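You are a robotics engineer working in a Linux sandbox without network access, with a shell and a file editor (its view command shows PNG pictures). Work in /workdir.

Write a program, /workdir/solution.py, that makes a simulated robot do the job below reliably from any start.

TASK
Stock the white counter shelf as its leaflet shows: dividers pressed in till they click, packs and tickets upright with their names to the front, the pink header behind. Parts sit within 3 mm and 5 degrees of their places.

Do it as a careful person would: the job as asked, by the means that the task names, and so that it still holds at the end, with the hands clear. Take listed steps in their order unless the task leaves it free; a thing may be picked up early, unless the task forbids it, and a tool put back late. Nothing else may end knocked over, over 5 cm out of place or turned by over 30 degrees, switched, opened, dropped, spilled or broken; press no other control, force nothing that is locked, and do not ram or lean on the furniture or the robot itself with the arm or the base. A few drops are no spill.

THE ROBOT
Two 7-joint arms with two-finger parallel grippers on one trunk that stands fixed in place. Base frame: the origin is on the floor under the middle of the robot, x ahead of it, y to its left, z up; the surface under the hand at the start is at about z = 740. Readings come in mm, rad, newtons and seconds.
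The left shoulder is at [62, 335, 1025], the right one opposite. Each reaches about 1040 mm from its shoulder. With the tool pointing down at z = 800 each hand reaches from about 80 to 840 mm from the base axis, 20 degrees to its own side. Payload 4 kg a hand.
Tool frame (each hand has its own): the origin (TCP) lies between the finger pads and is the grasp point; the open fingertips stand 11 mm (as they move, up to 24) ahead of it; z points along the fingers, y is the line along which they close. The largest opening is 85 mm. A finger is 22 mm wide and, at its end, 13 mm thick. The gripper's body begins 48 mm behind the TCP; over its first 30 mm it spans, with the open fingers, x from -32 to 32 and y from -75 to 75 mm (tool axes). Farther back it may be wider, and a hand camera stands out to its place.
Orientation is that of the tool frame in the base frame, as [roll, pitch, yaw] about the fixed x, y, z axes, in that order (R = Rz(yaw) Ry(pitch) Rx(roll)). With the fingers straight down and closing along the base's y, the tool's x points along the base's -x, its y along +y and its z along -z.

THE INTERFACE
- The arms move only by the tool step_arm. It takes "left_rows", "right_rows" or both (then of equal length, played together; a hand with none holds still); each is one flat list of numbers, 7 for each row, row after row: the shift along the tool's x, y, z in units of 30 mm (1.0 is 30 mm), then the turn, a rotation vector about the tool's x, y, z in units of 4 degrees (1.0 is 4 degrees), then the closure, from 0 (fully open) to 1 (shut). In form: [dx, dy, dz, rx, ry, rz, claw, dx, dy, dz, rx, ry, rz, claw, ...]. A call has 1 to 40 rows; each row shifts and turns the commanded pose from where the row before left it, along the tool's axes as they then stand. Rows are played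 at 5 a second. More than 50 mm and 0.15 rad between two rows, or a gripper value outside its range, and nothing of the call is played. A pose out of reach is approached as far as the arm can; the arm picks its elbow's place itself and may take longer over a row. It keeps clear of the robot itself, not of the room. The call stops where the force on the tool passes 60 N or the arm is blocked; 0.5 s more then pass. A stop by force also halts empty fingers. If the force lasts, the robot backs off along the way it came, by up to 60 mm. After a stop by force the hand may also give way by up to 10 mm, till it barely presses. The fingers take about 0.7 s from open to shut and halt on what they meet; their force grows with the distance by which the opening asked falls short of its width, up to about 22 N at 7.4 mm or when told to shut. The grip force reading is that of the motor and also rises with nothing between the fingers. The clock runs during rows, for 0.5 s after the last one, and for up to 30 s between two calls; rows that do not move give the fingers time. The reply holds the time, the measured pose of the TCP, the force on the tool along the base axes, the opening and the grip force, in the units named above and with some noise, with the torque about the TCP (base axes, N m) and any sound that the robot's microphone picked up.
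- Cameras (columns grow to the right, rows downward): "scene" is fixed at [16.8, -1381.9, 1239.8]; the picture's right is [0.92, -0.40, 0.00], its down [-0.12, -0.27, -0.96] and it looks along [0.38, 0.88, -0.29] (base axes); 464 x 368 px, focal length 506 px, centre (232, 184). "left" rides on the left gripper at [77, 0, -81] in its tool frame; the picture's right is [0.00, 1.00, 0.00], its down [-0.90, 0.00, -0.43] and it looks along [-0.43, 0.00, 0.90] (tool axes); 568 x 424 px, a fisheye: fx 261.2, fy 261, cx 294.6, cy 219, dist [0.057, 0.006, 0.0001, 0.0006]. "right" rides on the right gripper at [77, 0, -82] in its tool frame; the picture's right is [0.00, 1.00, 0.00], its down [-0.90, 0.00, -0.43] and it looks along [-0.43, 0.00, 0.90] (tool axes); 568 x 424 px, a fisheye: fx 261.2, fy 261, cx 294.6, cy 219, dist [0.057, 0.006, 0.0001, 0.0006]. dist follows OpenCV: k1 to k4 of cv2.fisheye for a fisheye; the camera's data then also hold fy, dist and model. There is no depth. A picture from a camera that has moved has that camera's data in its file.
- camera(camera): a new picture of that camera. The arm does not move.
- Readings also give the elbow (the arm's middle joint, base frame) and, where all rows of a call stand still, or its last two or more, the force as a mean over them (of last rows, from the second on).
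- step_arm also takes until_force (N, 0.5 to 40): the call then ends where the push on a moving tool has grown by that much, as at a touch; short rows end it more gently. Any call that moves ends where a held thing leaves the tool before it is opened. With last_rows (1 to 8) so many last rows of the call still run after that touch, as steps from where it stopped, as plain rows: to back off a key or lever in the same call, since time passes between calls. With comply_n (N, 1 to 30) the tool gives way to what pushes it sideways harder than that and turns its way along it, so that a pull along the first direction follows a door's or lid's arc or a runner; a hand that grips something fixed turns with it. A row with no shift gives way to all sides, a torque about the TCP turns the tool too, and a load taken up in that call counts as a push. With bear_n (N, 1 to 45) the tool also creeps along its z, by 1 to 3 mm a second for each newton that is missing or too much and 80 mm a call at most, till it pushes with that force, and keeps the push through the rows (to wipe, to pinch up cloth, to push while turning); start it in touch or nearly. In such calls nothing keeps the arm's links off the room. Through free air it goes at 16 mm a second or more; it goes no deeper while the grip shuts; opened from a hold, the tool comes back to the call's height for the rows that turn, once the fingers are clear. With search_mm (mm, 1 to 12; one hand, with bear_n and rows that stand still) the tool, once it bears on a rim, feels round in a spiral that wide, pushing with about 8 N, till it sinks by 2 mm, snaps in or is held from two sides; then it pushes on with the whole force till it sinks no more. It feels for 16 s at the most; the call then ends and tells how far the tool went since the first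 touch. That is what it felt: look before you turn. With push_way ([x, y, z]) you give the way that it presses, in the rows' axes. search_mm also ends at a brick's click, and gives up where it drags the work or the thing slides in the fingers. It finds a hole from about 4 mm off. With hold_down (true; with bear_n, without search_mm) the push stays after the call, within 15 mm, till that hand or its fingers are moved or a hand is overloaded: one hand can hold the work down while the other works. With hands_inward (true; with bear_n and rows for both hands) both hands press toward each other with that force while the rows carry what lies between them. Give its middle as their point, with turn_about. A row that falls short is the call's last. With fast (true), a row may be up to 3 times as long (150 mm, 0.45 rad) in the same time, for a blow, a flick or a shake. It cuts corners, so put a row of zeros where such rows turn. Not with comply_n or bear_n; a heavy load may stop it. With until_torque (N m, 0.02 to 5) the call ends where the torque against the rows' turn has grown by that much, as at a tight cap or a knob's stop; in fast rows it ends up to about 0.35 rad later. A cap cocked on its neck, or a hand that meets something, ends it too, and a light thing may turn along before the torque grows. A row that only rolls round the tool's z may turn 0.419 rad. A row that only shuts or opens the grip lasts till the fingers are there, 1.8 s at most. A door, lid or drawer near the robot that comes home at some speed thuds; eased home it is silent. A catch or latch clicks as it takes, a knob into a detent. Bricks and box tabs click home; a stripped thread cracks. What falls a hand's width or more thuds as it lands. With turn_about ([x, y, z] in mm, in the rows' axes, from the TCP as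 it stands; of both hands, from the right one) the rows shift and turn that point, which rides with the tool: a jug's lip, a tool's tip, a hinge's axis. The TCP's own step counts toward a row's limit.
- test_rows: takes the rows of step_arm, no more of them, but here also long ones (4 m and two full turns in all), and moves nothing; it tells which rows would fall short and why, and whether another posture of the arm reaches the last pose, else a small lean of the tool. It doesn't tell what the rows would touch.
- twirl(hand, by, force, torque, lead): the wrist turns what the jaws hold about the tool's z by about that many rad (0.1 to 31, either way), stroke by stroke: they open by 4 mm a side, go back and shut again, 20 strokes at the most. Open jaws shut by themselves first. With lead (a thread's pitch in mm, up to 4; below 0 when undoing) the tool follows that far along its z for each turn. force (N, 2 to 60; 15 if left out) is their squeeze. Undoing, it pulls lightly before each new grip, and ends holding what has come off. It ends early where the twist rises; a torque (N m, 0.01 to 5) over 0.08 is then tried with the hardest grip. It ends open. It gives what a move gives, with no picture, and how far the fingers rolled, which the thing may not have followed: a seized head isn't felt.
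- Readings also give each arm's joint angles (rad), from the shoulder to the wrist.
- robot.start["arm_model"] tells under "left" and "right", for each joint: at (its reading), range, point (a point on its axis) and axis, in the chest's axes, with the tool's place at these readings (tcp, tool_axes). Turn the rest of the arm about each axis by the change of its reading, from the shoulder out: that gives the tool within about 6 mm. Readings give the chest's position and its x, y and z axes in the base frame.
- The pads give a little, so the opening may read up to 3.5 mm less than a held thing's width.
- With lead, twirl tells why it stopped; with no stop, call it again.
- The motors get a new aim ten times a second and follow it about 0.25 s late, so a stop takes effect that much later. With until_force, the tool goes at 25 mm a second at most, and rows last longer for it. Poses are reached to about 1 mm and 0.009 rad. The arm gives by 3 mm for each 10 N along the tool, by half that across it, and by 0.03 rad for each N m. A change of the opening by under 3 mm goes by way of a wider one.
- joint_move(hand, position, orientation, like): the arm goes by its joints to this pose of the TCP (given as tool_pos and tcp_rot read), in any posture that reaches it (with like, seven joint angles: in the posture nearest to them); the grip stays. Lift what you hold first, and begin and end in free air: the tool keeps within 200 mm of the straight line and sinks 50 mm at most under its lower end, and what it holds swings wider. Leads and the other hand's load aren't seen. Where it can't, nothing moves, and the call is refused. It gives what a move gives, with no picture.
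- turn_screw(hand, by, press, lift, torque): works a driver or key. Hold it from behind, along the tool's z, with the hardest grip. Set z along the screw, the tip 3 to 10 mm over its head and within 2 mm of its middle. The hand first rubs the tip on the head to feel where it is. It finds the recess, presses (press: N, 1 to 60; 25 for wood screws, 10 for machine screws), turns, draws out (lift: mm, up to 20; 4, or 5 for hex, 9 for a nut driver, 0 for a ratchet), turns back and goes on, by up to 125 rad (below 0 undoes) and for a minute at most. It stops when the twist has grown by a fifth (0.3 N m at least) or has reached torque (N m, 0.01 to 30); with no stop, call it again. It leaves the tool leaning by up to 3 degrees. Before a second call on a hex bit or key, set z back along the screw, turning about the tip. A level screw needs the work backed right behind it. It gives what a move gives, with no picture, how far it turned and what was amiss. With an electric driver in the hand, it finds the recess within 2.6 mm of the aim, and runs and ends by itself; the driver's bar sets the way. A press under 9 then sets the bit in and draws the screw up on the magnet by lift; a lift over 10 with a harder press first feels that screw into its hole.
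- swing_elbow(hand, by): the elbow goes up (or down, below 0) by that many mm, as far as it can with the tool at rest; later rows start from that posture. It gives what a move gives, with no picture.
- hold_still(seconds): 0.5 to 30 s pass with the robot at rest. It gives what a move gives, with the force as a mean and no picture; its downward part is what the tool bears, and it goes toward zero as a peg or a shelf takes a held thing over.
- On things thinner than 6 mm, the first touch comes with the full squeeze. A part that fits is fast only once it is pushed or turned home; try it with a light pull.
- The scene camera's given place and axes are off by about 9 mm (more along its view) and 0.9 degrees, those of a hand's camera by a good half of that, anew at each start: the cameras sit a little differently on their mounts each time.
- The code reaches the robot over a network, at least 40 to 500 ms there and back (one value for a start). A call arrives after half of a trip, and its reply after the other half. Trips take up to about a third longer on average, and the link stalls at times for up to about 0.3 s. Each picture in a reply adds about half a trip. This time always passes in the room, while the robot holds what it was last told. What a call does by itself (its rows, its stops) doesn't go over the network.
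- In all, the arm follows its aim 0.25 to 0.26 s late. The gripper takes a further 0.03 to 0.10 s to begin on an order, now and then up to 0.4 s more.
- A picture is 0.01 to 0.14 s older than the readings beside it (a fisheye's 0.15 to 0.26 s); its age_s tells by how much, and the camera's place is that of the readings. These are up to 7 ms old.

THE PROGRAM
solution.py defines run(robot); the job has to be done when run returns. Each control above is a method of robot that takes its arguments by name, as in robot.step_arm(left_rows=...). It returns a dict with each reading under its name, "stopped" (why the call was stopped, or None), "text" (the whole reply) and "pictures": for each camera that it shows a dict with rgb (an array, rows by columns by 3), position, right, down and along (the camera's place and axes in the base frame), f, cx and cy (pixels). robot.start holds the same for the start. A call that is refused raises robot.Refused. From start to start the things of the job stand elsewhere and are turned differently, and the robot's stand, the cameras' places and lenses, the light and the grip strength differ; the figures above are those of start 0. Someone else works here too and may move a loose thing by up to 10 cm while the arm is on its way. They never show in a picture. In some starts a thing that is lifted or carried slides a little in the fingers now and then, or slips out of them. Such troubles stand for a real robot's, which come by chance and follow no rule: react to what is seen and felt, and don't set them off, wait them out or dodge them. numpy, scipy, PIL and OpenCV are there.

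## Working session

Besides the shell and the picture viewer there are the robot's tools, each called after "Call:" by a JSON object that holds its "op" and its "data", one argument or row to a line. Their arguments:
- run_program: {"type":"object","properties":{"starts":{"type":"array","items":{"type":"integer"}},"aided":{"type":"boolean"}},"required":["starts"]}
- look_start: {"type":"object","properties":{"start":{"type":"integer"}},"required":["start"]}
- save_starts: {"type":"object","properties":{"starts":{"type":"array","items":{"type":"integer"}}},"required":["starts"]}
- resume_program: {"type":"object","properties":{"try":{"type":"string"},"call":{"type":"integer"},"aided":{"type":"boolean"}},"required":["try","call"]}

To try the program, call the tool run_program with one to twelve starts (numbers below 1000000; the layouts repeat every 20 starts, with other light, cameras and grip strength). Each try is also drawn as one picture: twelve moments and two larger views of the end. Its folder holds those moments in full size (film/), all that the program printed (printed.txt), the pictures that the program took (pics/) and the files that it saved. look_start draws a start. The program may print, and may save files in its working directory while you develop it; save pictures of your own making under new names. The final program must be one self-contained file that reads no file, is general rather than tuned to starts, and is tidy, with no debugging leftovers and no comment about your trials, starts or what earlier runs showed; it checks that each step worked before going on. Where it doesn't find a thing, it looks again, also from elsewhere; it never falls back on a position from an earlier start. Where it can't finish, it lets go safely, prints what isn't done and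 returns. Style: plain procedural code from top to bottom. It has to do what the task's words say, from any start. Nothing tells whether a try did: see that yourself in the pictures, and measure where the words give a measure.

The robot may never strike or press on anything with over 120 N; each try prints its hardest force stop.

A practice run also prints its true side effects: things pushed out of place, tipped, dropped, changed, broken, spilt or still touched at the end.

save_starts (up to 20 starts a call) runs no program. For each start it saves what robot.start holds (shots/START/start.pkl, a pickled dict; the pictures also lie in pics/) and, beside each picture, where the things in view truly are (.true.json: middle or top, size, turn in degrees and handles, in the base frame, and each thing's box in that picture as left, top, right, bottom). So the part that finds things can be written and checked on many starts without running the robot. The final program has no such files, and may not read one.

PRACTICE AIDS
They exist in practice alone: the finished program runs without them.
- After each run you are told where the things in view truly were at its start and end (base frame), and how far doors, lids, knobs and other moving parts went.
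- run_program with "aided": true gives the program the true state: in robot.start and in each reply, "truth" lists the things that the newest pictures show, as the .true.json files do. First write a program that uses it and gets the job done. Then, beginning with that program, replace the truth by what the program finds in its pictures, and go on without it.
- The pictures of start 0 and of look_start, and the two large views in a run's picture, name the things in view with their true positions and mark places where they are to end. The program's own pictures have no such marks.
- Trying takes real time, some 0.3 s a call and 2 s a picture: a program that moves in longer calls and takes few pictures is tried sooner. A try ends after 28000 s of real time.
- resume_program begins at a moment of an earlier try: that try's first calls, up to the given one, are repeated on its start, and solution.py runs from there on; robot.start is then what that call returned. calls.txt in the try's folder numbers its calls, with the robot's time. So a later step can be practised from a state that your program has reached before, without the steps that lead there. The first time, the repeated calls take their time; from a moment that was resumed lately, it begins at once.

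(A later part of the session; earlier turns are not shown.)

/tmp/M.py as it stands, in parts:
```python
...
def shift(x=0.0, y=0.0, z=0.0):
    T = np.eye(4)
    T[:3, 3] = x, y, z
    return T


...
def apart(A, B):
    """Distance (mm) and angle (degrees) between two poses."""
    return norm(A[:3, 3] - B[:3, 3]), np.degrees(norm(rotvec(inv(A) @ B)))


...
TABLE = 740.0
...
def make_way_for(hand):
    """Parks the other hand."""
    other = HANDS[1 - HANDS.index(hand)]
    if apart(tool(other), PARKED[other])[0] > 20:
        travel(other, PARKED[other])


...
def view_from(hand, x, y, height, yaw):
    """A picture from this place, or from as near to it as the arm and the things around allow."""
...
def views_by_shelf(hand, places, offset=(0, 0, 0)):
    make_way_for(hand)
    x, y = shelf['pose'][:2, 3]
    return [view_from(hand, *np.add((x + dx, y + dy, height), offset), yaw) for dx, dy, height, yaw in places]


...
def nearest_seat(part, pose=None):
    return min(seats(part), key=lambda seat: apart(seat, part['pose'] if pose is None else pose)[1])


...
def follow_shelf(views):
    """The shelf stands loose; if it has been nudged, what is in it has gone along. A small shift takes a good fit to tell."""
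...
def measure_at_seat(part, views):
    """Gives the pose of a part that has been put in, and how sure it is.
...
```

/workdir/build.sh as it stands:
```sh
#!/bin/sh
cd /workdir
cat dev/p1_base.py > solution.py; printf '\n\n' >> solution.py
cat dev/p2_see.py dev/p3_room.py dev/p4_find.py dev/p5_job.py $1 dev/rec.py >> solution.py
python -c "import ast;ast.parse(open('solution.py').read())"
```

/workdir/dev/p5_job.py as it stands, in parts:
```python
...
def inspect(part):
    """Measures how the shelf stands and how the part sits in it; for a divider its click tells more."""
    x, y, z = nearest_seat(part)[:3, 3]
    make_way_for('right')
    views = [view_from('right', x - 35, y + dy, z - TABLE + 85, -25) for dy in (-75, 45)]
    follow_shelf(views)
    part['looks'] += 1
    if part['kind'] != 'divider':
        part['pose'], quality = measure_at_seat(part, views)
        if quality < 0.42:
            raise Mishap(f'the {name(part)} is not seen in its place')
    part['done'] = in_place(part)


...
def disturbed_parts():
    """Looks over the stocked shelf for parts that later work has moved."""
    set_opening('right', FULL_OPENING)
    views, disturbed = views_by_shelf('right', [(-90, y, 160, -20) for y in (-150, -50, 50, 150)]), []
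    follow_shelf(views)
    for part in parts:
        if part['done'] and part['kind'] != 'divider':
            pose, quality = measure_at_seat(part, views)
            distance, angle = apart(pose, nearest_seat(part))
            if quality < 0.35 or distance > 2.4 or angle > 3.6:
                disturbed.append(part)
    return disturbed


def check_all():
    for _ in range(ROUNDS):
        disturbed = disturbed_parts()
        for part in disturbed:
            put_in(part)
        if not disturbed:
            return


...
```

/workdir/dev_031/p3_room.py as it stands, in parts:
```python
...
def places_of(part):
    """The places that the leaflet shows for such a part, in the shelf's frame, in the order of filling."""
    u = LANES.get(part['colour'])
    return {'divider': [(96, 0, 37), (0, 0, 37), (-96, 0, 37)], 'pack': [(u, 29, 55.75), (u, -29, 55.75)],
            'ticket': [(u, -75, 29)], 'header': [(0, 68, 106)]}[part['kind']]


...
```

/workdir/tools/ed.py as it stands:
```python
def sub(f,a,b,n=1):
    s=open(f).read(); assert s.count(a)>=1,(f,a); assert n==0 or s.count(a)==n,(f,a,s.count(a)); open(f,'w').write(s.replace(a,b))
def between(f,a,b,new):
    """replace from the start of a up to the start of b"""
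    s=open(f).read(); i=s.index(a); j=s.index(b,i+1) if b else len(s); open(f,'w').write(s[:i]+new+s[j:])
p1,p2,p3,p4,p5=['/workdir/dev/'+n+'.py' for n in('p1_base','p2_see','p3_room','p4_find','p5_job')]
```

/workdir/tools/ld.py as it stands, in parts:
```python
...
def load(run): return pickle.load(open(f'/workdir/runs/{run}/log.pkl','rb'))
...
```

```bash
cd /workdir/tools && python - <<'E'
import json,glob,pickle,numpy as np
f=sorted(glob.glob('/workdir/shots/0/pics/*scene*true.json')+glob.glob('/workdir/shots/0/*scene*true.json'))[0]
d=json.load(open(f));d=d if isinstance(d,list) else d.get('things',d)
for t in d:
    if any(k in t['name'] for k in('shelf','header','divider','white')): print(t)
from collections import defaultdict
R=defaultdict(list)
for f in sorted(glob.glob('/workdir/runs/ends/02*.pkl')):
    rec=pickle.load(open(f,'rb'));T=rec['sets']['head'][0][1]['truth']+rec['sets']['head'][1][1]['truth']
    sh=[t for t in T if 'counter shelf' in t['name']][0];S=rec['state']['shelf'];seen=set()
    for t in T:
        if (t['name'],tuple(t['centre'])) in seen: continue
        seen.add((t['name'],tuple(t['centre'])))
        k=[k for k in('divider','ticket','header','pack','counter') if k in t['name']]
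        if not k: continue
        p=S[:3,:3].T@(np.array(t['centre'])-sh['centre']);b=S[:3,:3].T@(np.array(t['centre'])-S[:3,3])
        if abs(p[1])<90 and abs(p[0])<200: R[k[0]+('' if k[0]!='pack' else str(p[1]>0))].append((p[1],b[1]))
for k,v in R.items(): v=np.array(v);print(k,len(v),'from true middle',v[:,0].mean().round(2),v[:,0].std().round(2),' in believed frame',v[:,1].mean().round(2),v[:,1].std().round(2))
E
```

```text
{'name': 'counter shelf', 'centre': [505.0, -152.0, 785.0], 'size': [392.0, 156.0, 91.0], 'yaw': -93.0, 'tilt': 0, 'foot_top_z': [740.0, 831.0], 'box': [169, 169, 268, 239]}
{'name': 'white travel pack', 'centre': [542.0, 261.0, 776.0], 'size': [84.0, 44.0, 71.0], 'yaw': -68.0, 'tilt': 0, 'foot_top_z': [740.0, 811.0], 'box': [169, 154, 190, 177]}
{'name': 'white travel pack', 'centre': [412.0, -422.0, 776.0], 'size': [84.0, 44.0, 71.0], 'yaw': 171.0, 'tilt': 0, 'foot_top_z': [740.0, 811.0], 'box': [201, 226, 238, 263]}
{'name': 'white lane ticket', 'centre': [287.0, -2.0, 766.0], 'size': [56.0, 3.0, 36.0], 'yaw': -90.0, 'tilt': 0, 'foot_top_z': [748.0, 784.0], 'box': [121, 192, 126, 206]}
{'name': 'pink header board', 'centre': [292.0, -475.0, 779.0], 'size': [180.0, 4.0, 62.0], 'yaw': -90.0, 'tilt': 0, 'foot_top_z': [748.0, 810.0], 'box': [162, 233, 192, 289]}
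{'name': 'lane divider', 'centre': [307.0, -185.0, 766.0], 'size': [12.0, 123.0, 52.0], 'yaw': -103.0, 'tilt': 0, 'foot_top_z': [740.0, 792.0], 'box': [123, 210, 170, 233]}
{'name': 'lane divider', 'centre': [325.0, -245.0, 766.0], 'size': [12.0, 123.0, 52.0], 'yaw': -89.0, 'tilt': 0, 'foot_top_z': [740.0, 792.0], 'box': [136, 214, 185, 234]}
counter 20 from true middle 0.0 0.0  in believed frame -2.57 0.69
packFalse 80 from true middle -26.37 1.29  in believed frame -28.94 1.29
packTrue 80 from true middle 31.4 0.74  in believed frame 28.82 0.7
ticket 80 from true middle -72.37 0.48  in believed frame -74.94 0.67
header 20 from true middle 70.17 0.41  in believed frame 67.59 0.74
divider 40 from true middle 1.98 0.27  in believed frame -0.59 0.67
```

```bash
cd /workdir && ls start0 start0/pics shots/0 shots/0/pics pics | head -60; cat start0/pics/000_scene.json | head -40; ls tools | tr '\n' ' '; grep -l -i "magenta\|marks" tools/*.py
```

```text
pics:

shots/0:
pics
start.pkl

shots/0/pics:
000_left.json
000_left.png
000_left.true.json
000_right.json
000_right.png
000_right.true.json
000_scene.json
000_scene.png
000_scene.true.json

start0:
pics

start0/pics:
000_left.json
000_left.png
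000_right.json
000_right.png
000_scene.json
000_scene.png
{"position": [16.8, -1381.9, 1239.8], "right": [0.9164, -0.4002, 0.0], "down": [-0.1177, -0.2696, -0.9558], "along": [0.3825, 0.8759, -0.2942], "f": 505.5, "cx": 232.0, "cy": 184.0, "age_s": 0.105}a_.py ba.py check.py e1.py e2.py e23.py e24.py e25.py e26.py e3.py ed.py ends.py ends2.py ev.py geo.py h2.py hist.py ld.py lib.py mont.py names.py replay.py shelffit.py shelfmeas.py small.py t1.py t10.py t11.py t12.py t13.py t14.py t15.py t16.py t17.py t18.py t19.py t2.py t20.py t21.py t22.py t23.py t24.py t25.py t26.py t27.py t3.py t30.py t31.py t32.py t33.py t34.py t35.py t36.py t37.py t38.py t39.py t4.py t40.py t41.py t42.py t43.py t44.py t45.py t46.py t47.py t48.py t49.py t5.py t50.py t51.py t52.py t53.py t54.py t55.py t56.py t57.py t58.py t59.py t6.py t60.py t61.py t62.py t63.py t64.py t65.py t66.py t67.py t68.py t69.py t7.py t70.py t71.py t72.py t73.py t74.py t75.py t76.py t77.py t78.py t79.py t8.py t80.py t81.py t82.py t83.py t84.py t9.py truth.py 
```

View /workdir/start0/pics/000_right.png

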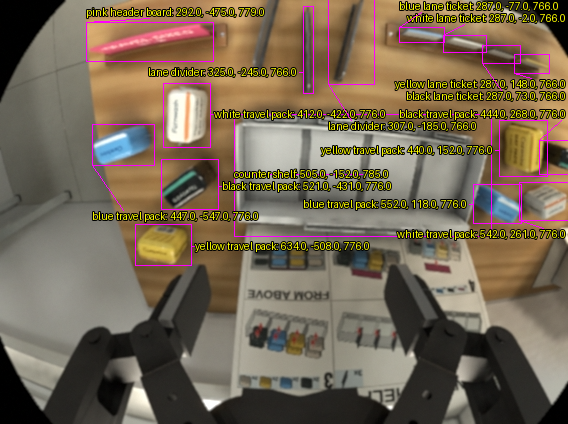

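```bash
cd /workdir && ls -lt --time-style=full-iso view | tail -30; ls runs | head -40; grep -l -i "leaf" tools/*.py; ls -ltr --time-style=full-iso tools | head -30
```

```text
total 19840
-rw-r--r-- 1 agent agent   739815 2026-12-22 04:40:43.473567504 +0000 a.png
-rw-r--r-- 1 agent agent  2285335 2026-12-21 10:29:49.037820584 +0000 b.png
-rw-r--r-- 1 agent agent      896 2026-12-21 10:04:14.820509219 +0000 shelf0.pkl
-rw-r--r-- 1 agent agent      176 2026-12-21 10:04:14.820192900 +0000 corr0.npy
-rw-r--r-- 1 agent agent 17280128 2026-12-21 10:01:12.161761413 +0000 panel.npy
002_start1
003_start0
004_start0
005_start0
005_start1
005_start2
005_start3
008_start14
008_start15
008_start22
008_start33
008_start39
008_start45
008_start48
008_start52
009_start0
010_start0
011_start0
011_start1
011_start10
011_start11
011_start2
011_start3
011_start4
011_start5
011_start6
011_start7
011_start8
011_start9
012_start0
013_start7
014_start1
014_start3
014_start6
014_start7
015_start0
015_start11
015_start13
015_start17
015_start2
tools/a_.py
tools/lib.py
tools/t10.py
tools/t12.py
tools/t13.py
tools/t14.py
tools/t50.py
tools/t51.py
tools/t52.py
tools/t53.py
tools/t54.py
tools/t55.py
tools/t58.py
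total 468
-rw-r--r-- 1 agent agent   598 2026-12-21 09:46:11.805730383 +0000 truth.py
-rw-r--r-- 1 agent agent   843 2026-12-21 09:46:12.681730413 +0000 mont.py
-rw-r--r-- 1 agent agent  1560 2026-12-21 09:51:51.445742089 +0000 geo.py
-rw-r--r-- 1 agent agent  1986 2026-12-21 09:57:19.821753406 +0000 ba.py
-rw-r--r-- 1 agent agent  1114 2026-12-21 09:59:15.181757382 +0000 shelfmeas.py
-rw-r--r-- 1 agent agent  5902 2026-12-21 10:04:01.623559726 +0000 shelffit.py
-rw-r--r-- 1 agent agent   261 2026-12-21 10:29:48.233820557 +0000 ld.py
-rw-r--r-- 1 agent agent  2385 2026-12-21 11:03:36.820975723 +0000 t2.py
-rw-r--r-- 1 agent agent   664 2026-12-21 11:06:20.180886902 +0000 t3.py
-rw-r--r-- 1 agent agent  1623 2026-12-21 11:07:44.489899006 +0000 t4.py
-rw-r--r-- 1 agent agent  1082 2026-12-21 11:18:31.757921314 +0000 t5.py
-rw-r--r-- 1 agent agent  1541 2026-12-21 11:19:25.125923153 +0000 t6.py
-rw-r--r-- 1 agent agent   645 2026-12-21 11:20:55.109926255 +0000 t1.py
-rw-r--r-- 1 agent agent  3885 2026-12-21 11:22:38.776063391 +0000 t7.py
-rw-r--r-- 1 agent agent  1716 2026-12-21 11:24:35.124859255 +0000 t9.py
-rw-r--r-- 1 agent agent   855 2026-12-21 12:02:30.478012256 +0000 hist.py
-rw-r--r-- 1 agent agent  1442 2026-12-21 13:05:12.198141901 +0000 t8.py
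-rw-r--r-- 1 agent agent   455 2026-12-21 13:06:23.314144352 +0000 t10.py
-rw-r--r-- 1 agent agent  1337 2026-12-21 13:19:30.345364399 +0000 t11.py
-rw-r--r-- 1 agent agent  1645 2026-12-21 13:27:34.334188157 +0000 t12.py
-rw-r--r-- 1 agent agent  1408 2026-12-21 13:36:14.770206093 +0000 t13.py
-rw-r--r-- 1 agent agent  1023 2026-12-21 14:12:53.010281854 +0000 t15.py
-rw-r--r-- 1 agent agent   570 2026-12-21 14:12:55.246281931 +0000 t16.py
-rw-r--r-- 1 agent agent   912 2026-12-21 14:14:16.146284720 +0000 t17.py
-rw-r--r-- 1 agent agent  2474 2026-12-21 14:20:44.328403027 +0000 t18.py
-rw-r--r-- 1 agent agent  1375 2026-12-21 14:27:34.758312243 +0000 t19.py
-rw-r--r-- 1 agent agent   439 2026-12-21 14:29:29.830316209 +0000 ed.py
-rw-r--r-- 1 agent agent  1270 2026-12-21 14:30:45.347743036 +0000 t14.py
-rw-r--r-- 1 agent agent   788 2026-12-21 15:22:38.102426091 +0000 t20.py
```

```bash
cd /workdir && python - <<'E'
import numpy as np,cv2
p=np.load('view/panel.npy');print(p.shape,p.dtype,p.min(),p.max())
im=p if p.ndim==3 else p[0]
cv2.imwrite('view/a.png',np.clip(im,0,255).astype(np.uint8))
E
cat tools/geo.py tools/ba.py; ls runs/002_start1/pics runs/003_start0/pics runs/004_start0/pics | tr '\n' ' '
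```

```text
(800, 1800, 3) float32 26.744154 182.00943
import numpy as np, cv2, pickle
from scipy.spatial.transform import Rotation as Rot
def cam_of(pic,corr=None):
    C=np.c_[pic['right'],pic['down'],pic['along']]; u,s,vt=np.linalg.svd(C); C=u@vt
    p=np.array(pic['position'],float)
    K=[pic['f'],pic.get('fy',pic['f']),pic['cx'],pic['cy'],*pic.get('dist',[0]*4)]
    K=np.array(K,float)
    if corr is not None:
        p=p+C@corr[:3]; C=C@Rot.from_rotvec(corr[3:6]).as_matrix()
        if len(corr)>6: K[:2]*=1+corr[6]; K[2:4]+=corr[7:9]; K[4]+=corr[9]
    return p,C,K
def proj(cam,P):
    p,C,K=cam; Q=(np.asarray(P,float)-p)@C
    r=np.hypot(Q[...,0],Q[...,1])+1e-12; t=np.arctan2(r,Q[...,2]); t2=t*t
    d=t*(1+t2*(K[4]+t2*(K[5]+t2*(K[6]+t2*K[7]))))/r
    return np.stack([K[0]*d*Q[...,0]+K[2],K[1]*d*Q[...,1]+K[3]],-1)
def rays(cam,uv):
    p,C,K=cam; uv=np.asarray(uv,float)
    a=(uv[...,0]-K[2])/K[0]; b=(uv[...,1]-K[3])/K[1]; d=np.hypot(a,b)+1e-12; t=d.copy()
    for _ in range(8):
        t2=t*t; t=t-(t*(1+t2*(K[4]+t2*(K[5]+t2*(K[6]+t2*K[7]))))-d)/(1+t2*(3*K[4]+t2*(5*K[5]+t2*(7*K[6]+9*t2*K[7]))))
    return np.stack([np.sin(t)*a/d,np.sin(t)*b/d,np.cos(t)],-1)@C.T
def tri(cams,uvs):
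    A=np.zeros((3,3));b=np.zeros(3)
    for c,uv in zip(cams,uvs):
        d=rays(c,uv);M=np.eye(3)-np.outer(d,d);A+=M;b+=M@c[0]
    return np.linalg.solve(A,b)
def ortho(img,cam,o,ex,ey,xs,ys,interp=cv2.INTER_CUBIC):
    P=np.asarray(o,float)+xs[None,:,None]*np.asarray(ex,float)+ys[:,None,None]*np.asarray(ey,float)
    uv=proj(cam,P).astype(np.float32)
    return cv2.remap(img,uv[...,0],uv[...,1],interp)
import sys; sys.path.insert(0,'/workdir/tools')
from geo import *
from scipy.optimize import least_squares
def feats(L):
    sift=cv2.SIFT_create(2500,contrastThreshold=0.015,enable_precise_upscale=True)
    G=np.array([cv2.cvtColor(l['pic']['rgb'],cv2.COLOR_RGB2GRAY) for l in L])
    mask=(np.percentile(G,80,axis=0)>75).astype(np.uint8); mask=cv2.erode(mask,np.ones((9,9),np.uint8))
    out=[]
    for g in G:
        k,d=sift.detectAndCompute(g,mask); out.append((np.array([x.pt for x in k]),d))
    return out
def pairs(L,F,tol=0.03):
    bf=cv2.BFMatcher(); M=[]
    for i in range(len(L)):
        for j in range(i+1,len(L)):
            ci,cj=cam_of(L[i]['pic']),cam_of(L[j]['pic'])
            if np.linalg.norm(ci[0]-cj[0])<30: continue
            m=[a for a,b in bf.knnMatch(F[i][1],F[j][1],k=2) if a.distance<0.7*b.distance]
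            if not m: continue
            a=F[i][0][[x.queryIdx for x in m]];b=F[j][0][[x.trainIdx for x in m]]
            e=epi(ci,cj,a,b); ok=abs(e)<tol*261
            if ok.sum()>4: M.append((i,j,a[ok],b[ok]))
    return M
def epi(ci,cj,a,b):
    u,v=rays(ci,a),rays(cj,b);t=cj[0]-ci[0]
    n1=np.cross(t,u);n2=np.cross(t,v)
    return 261*np.einsum('ij,ij->i',n1,v)/np.sqrt((n1**2).sum(1)+(n2**2).sum(1))
def solve(L,M,n=6):
    def res(x):
        cams=[cam_of(l['pic'],x) for l in L]
        return np.concatenate([epi(cams[i],cams[j],a,b) for i,j,a,b in M])
    x=np.zeros(n)
    for s in (2,0.5,0.25):
        r=least_squares(res,x,loss='cauchy',f_scale=s,x_scale='jac'); x=r.x
    e=res(x); J=r.jac; sd=np.sqrt(np.diag(np.linalg.inv(J.T@J)))*np.median(abs(e))*1.48
    print(len(e),'med',np.median(abs(res(np.zeros(n)))),'->',np.median(abs(e)));print(x.round(4));print(sd.round(4))
    return x
if __name__=='__main__':
    L=[l for l in pickle.load(open(sys.argv[1],'rb')) if l['hand']==sys.argv[2]]
    F=feats(L);M=pairs(L,F)
    x=solve(L,M,6); solve(L,M,10)
    np.save(sys.argv[1].replace('log.pkl','corr_'+sys.argv[2]+'.npy'),x)
runs/002_start1/pics: 000_scene.png ls: cannot access 'runs/003_start0/pics': No such file or directory
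ls: cannot access 'runs/004_start0/pics': No such file or directory
```

View /workdir/view/a.png

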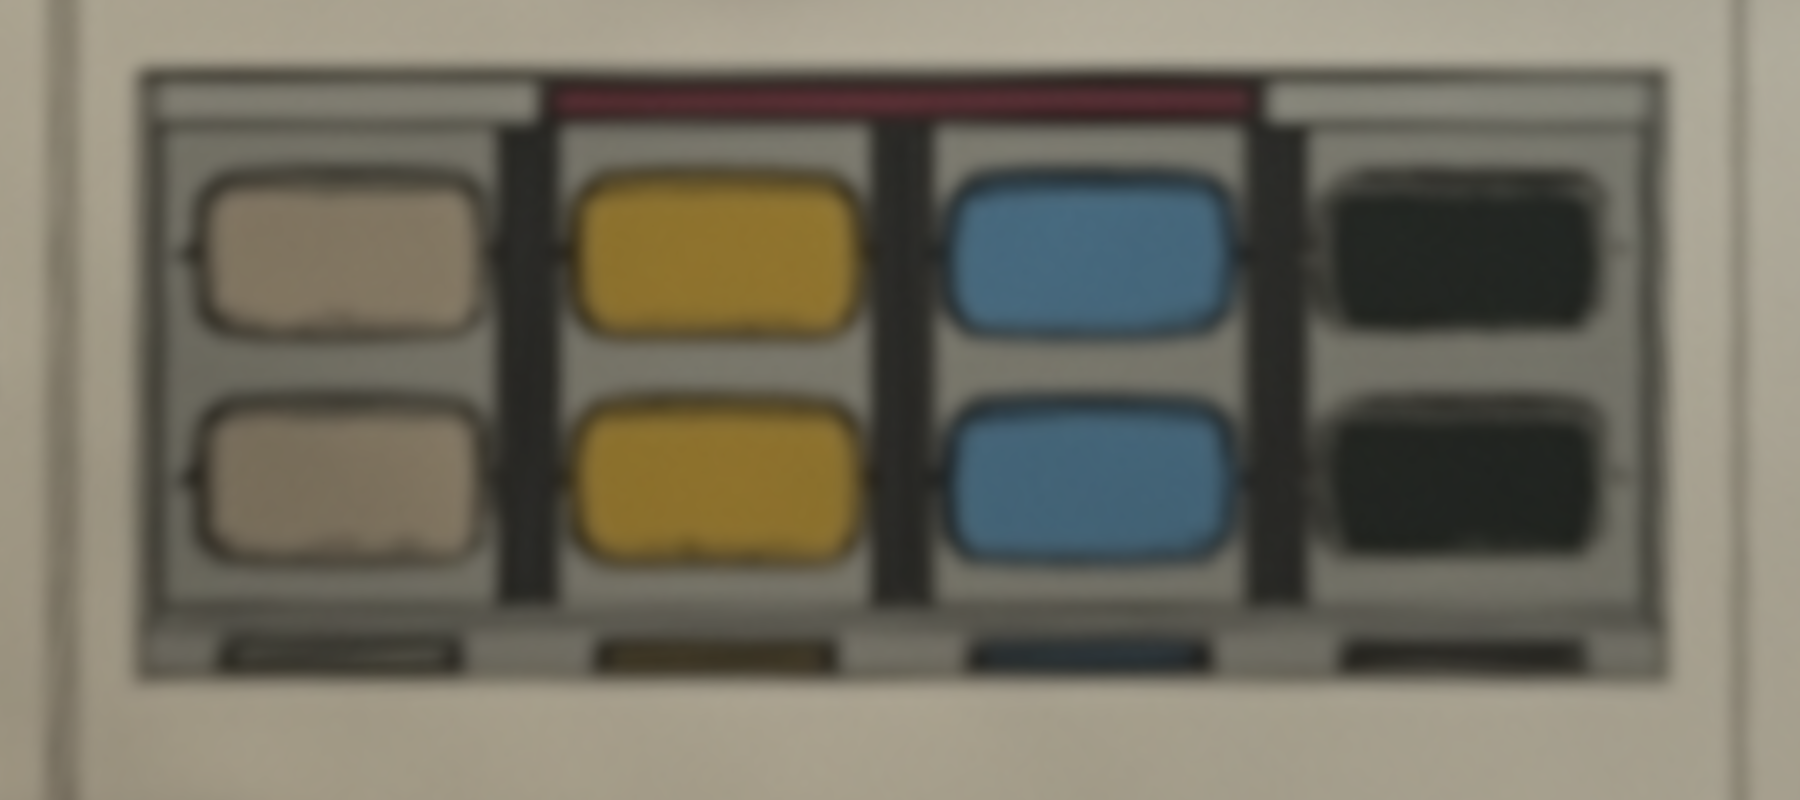

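```bash
cd /workdir/tools && python - <<'E'
from ed import *
sub(p3,"[(u, 29, 55.75), (u, -29, 55.75)]","[(u, 28.5, 55.75), (u, -29.5, 55.75)]")
sub(p5,'''    """Measures how the shelf stands and how the part sits in it; for a divider its click tells more."""
    x, y, z = nearest_seat(part)[:3, 3]
    make_way_for('right')
    views = [view_from('right', x - 35, y + dy, z - TABLE + 85, -25) for dy in (-75, 45)]
''','''    """Measures how the shelf stands and how the part sits in it. A pack is best seen from above; for a divider its click tells more."""
    x, y, z = (shift(65, 0, 45) @ nearest_seat(part) if part['kind'] == 'pack' else nearest_seat(part))[:3, 3]
    make_way_for('right')
    views = [view_from('right', x - 35, y + dy, z - TABLE + 85, -25) for dy in (-75, 45)]
''')
sub(p5,'''    """Measures how the shelf stands and how the part sits in it. A pack is best seen from above; for a divider its click tells more."""
    x, y, z = (shift(65, 0, 45) @ nearest_seat(part) if part['kind'] == 'pack' else nearest_seat(part))[:3, 3]
    make_way_for('right')
    views = [view_from('right', x - 35, y + dy, z - TABLE + 85, -25) for dy in (-75, 45)]
''','''    """Measures how the shelf stands and how the part sits in it, a pack from above; for a divider its click tells more."""
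    x, y, z = nearest_seat(part)[:3, 3] + ([30, 0, 130] if part['kind'] == 'pack' else [-35, 0, 85])
    make_way_for('right')
    views = [view_from('right', x, y + dy, z - TABLE, -25) for dy in (-75, 45)]
''')
between(p5,"    views, disturbed = views_by_shelf('right', [(-90","def check_all","""    from_above = views_by_shelf('right', [(33, y, 190, -25) for y in (70, -30, -130)])
    from_the_front = views_by_shelf('right', [(-90, y, 160, -20) for y in (-150, -50, 50, 150)])
    follow_shelf(from_above)
    disturbed = []
    for part in parts:
        if part['done'] and part['kind'] != 'divider':
            pose, quality = measure_at_seat(part, from_the_front if part['kind'] == 'ticket' else from_above)
            distance, angle = apart(pose, nearest_seat(part))
            if quality < 0.35 or distance > 2.2 or angle > 3.6:
                disturbed.append(part)
    return disturbed


""")
E
cd /workdir && grep -n "place'\]\[" dev/p*.py; ./build.sh
```

```text
dev/p5_job.py:515:    before, short = lift @ seat @ shift(y=-108 - part['place'][1]), seat @ shift(y=-PACK_SHORT)
```

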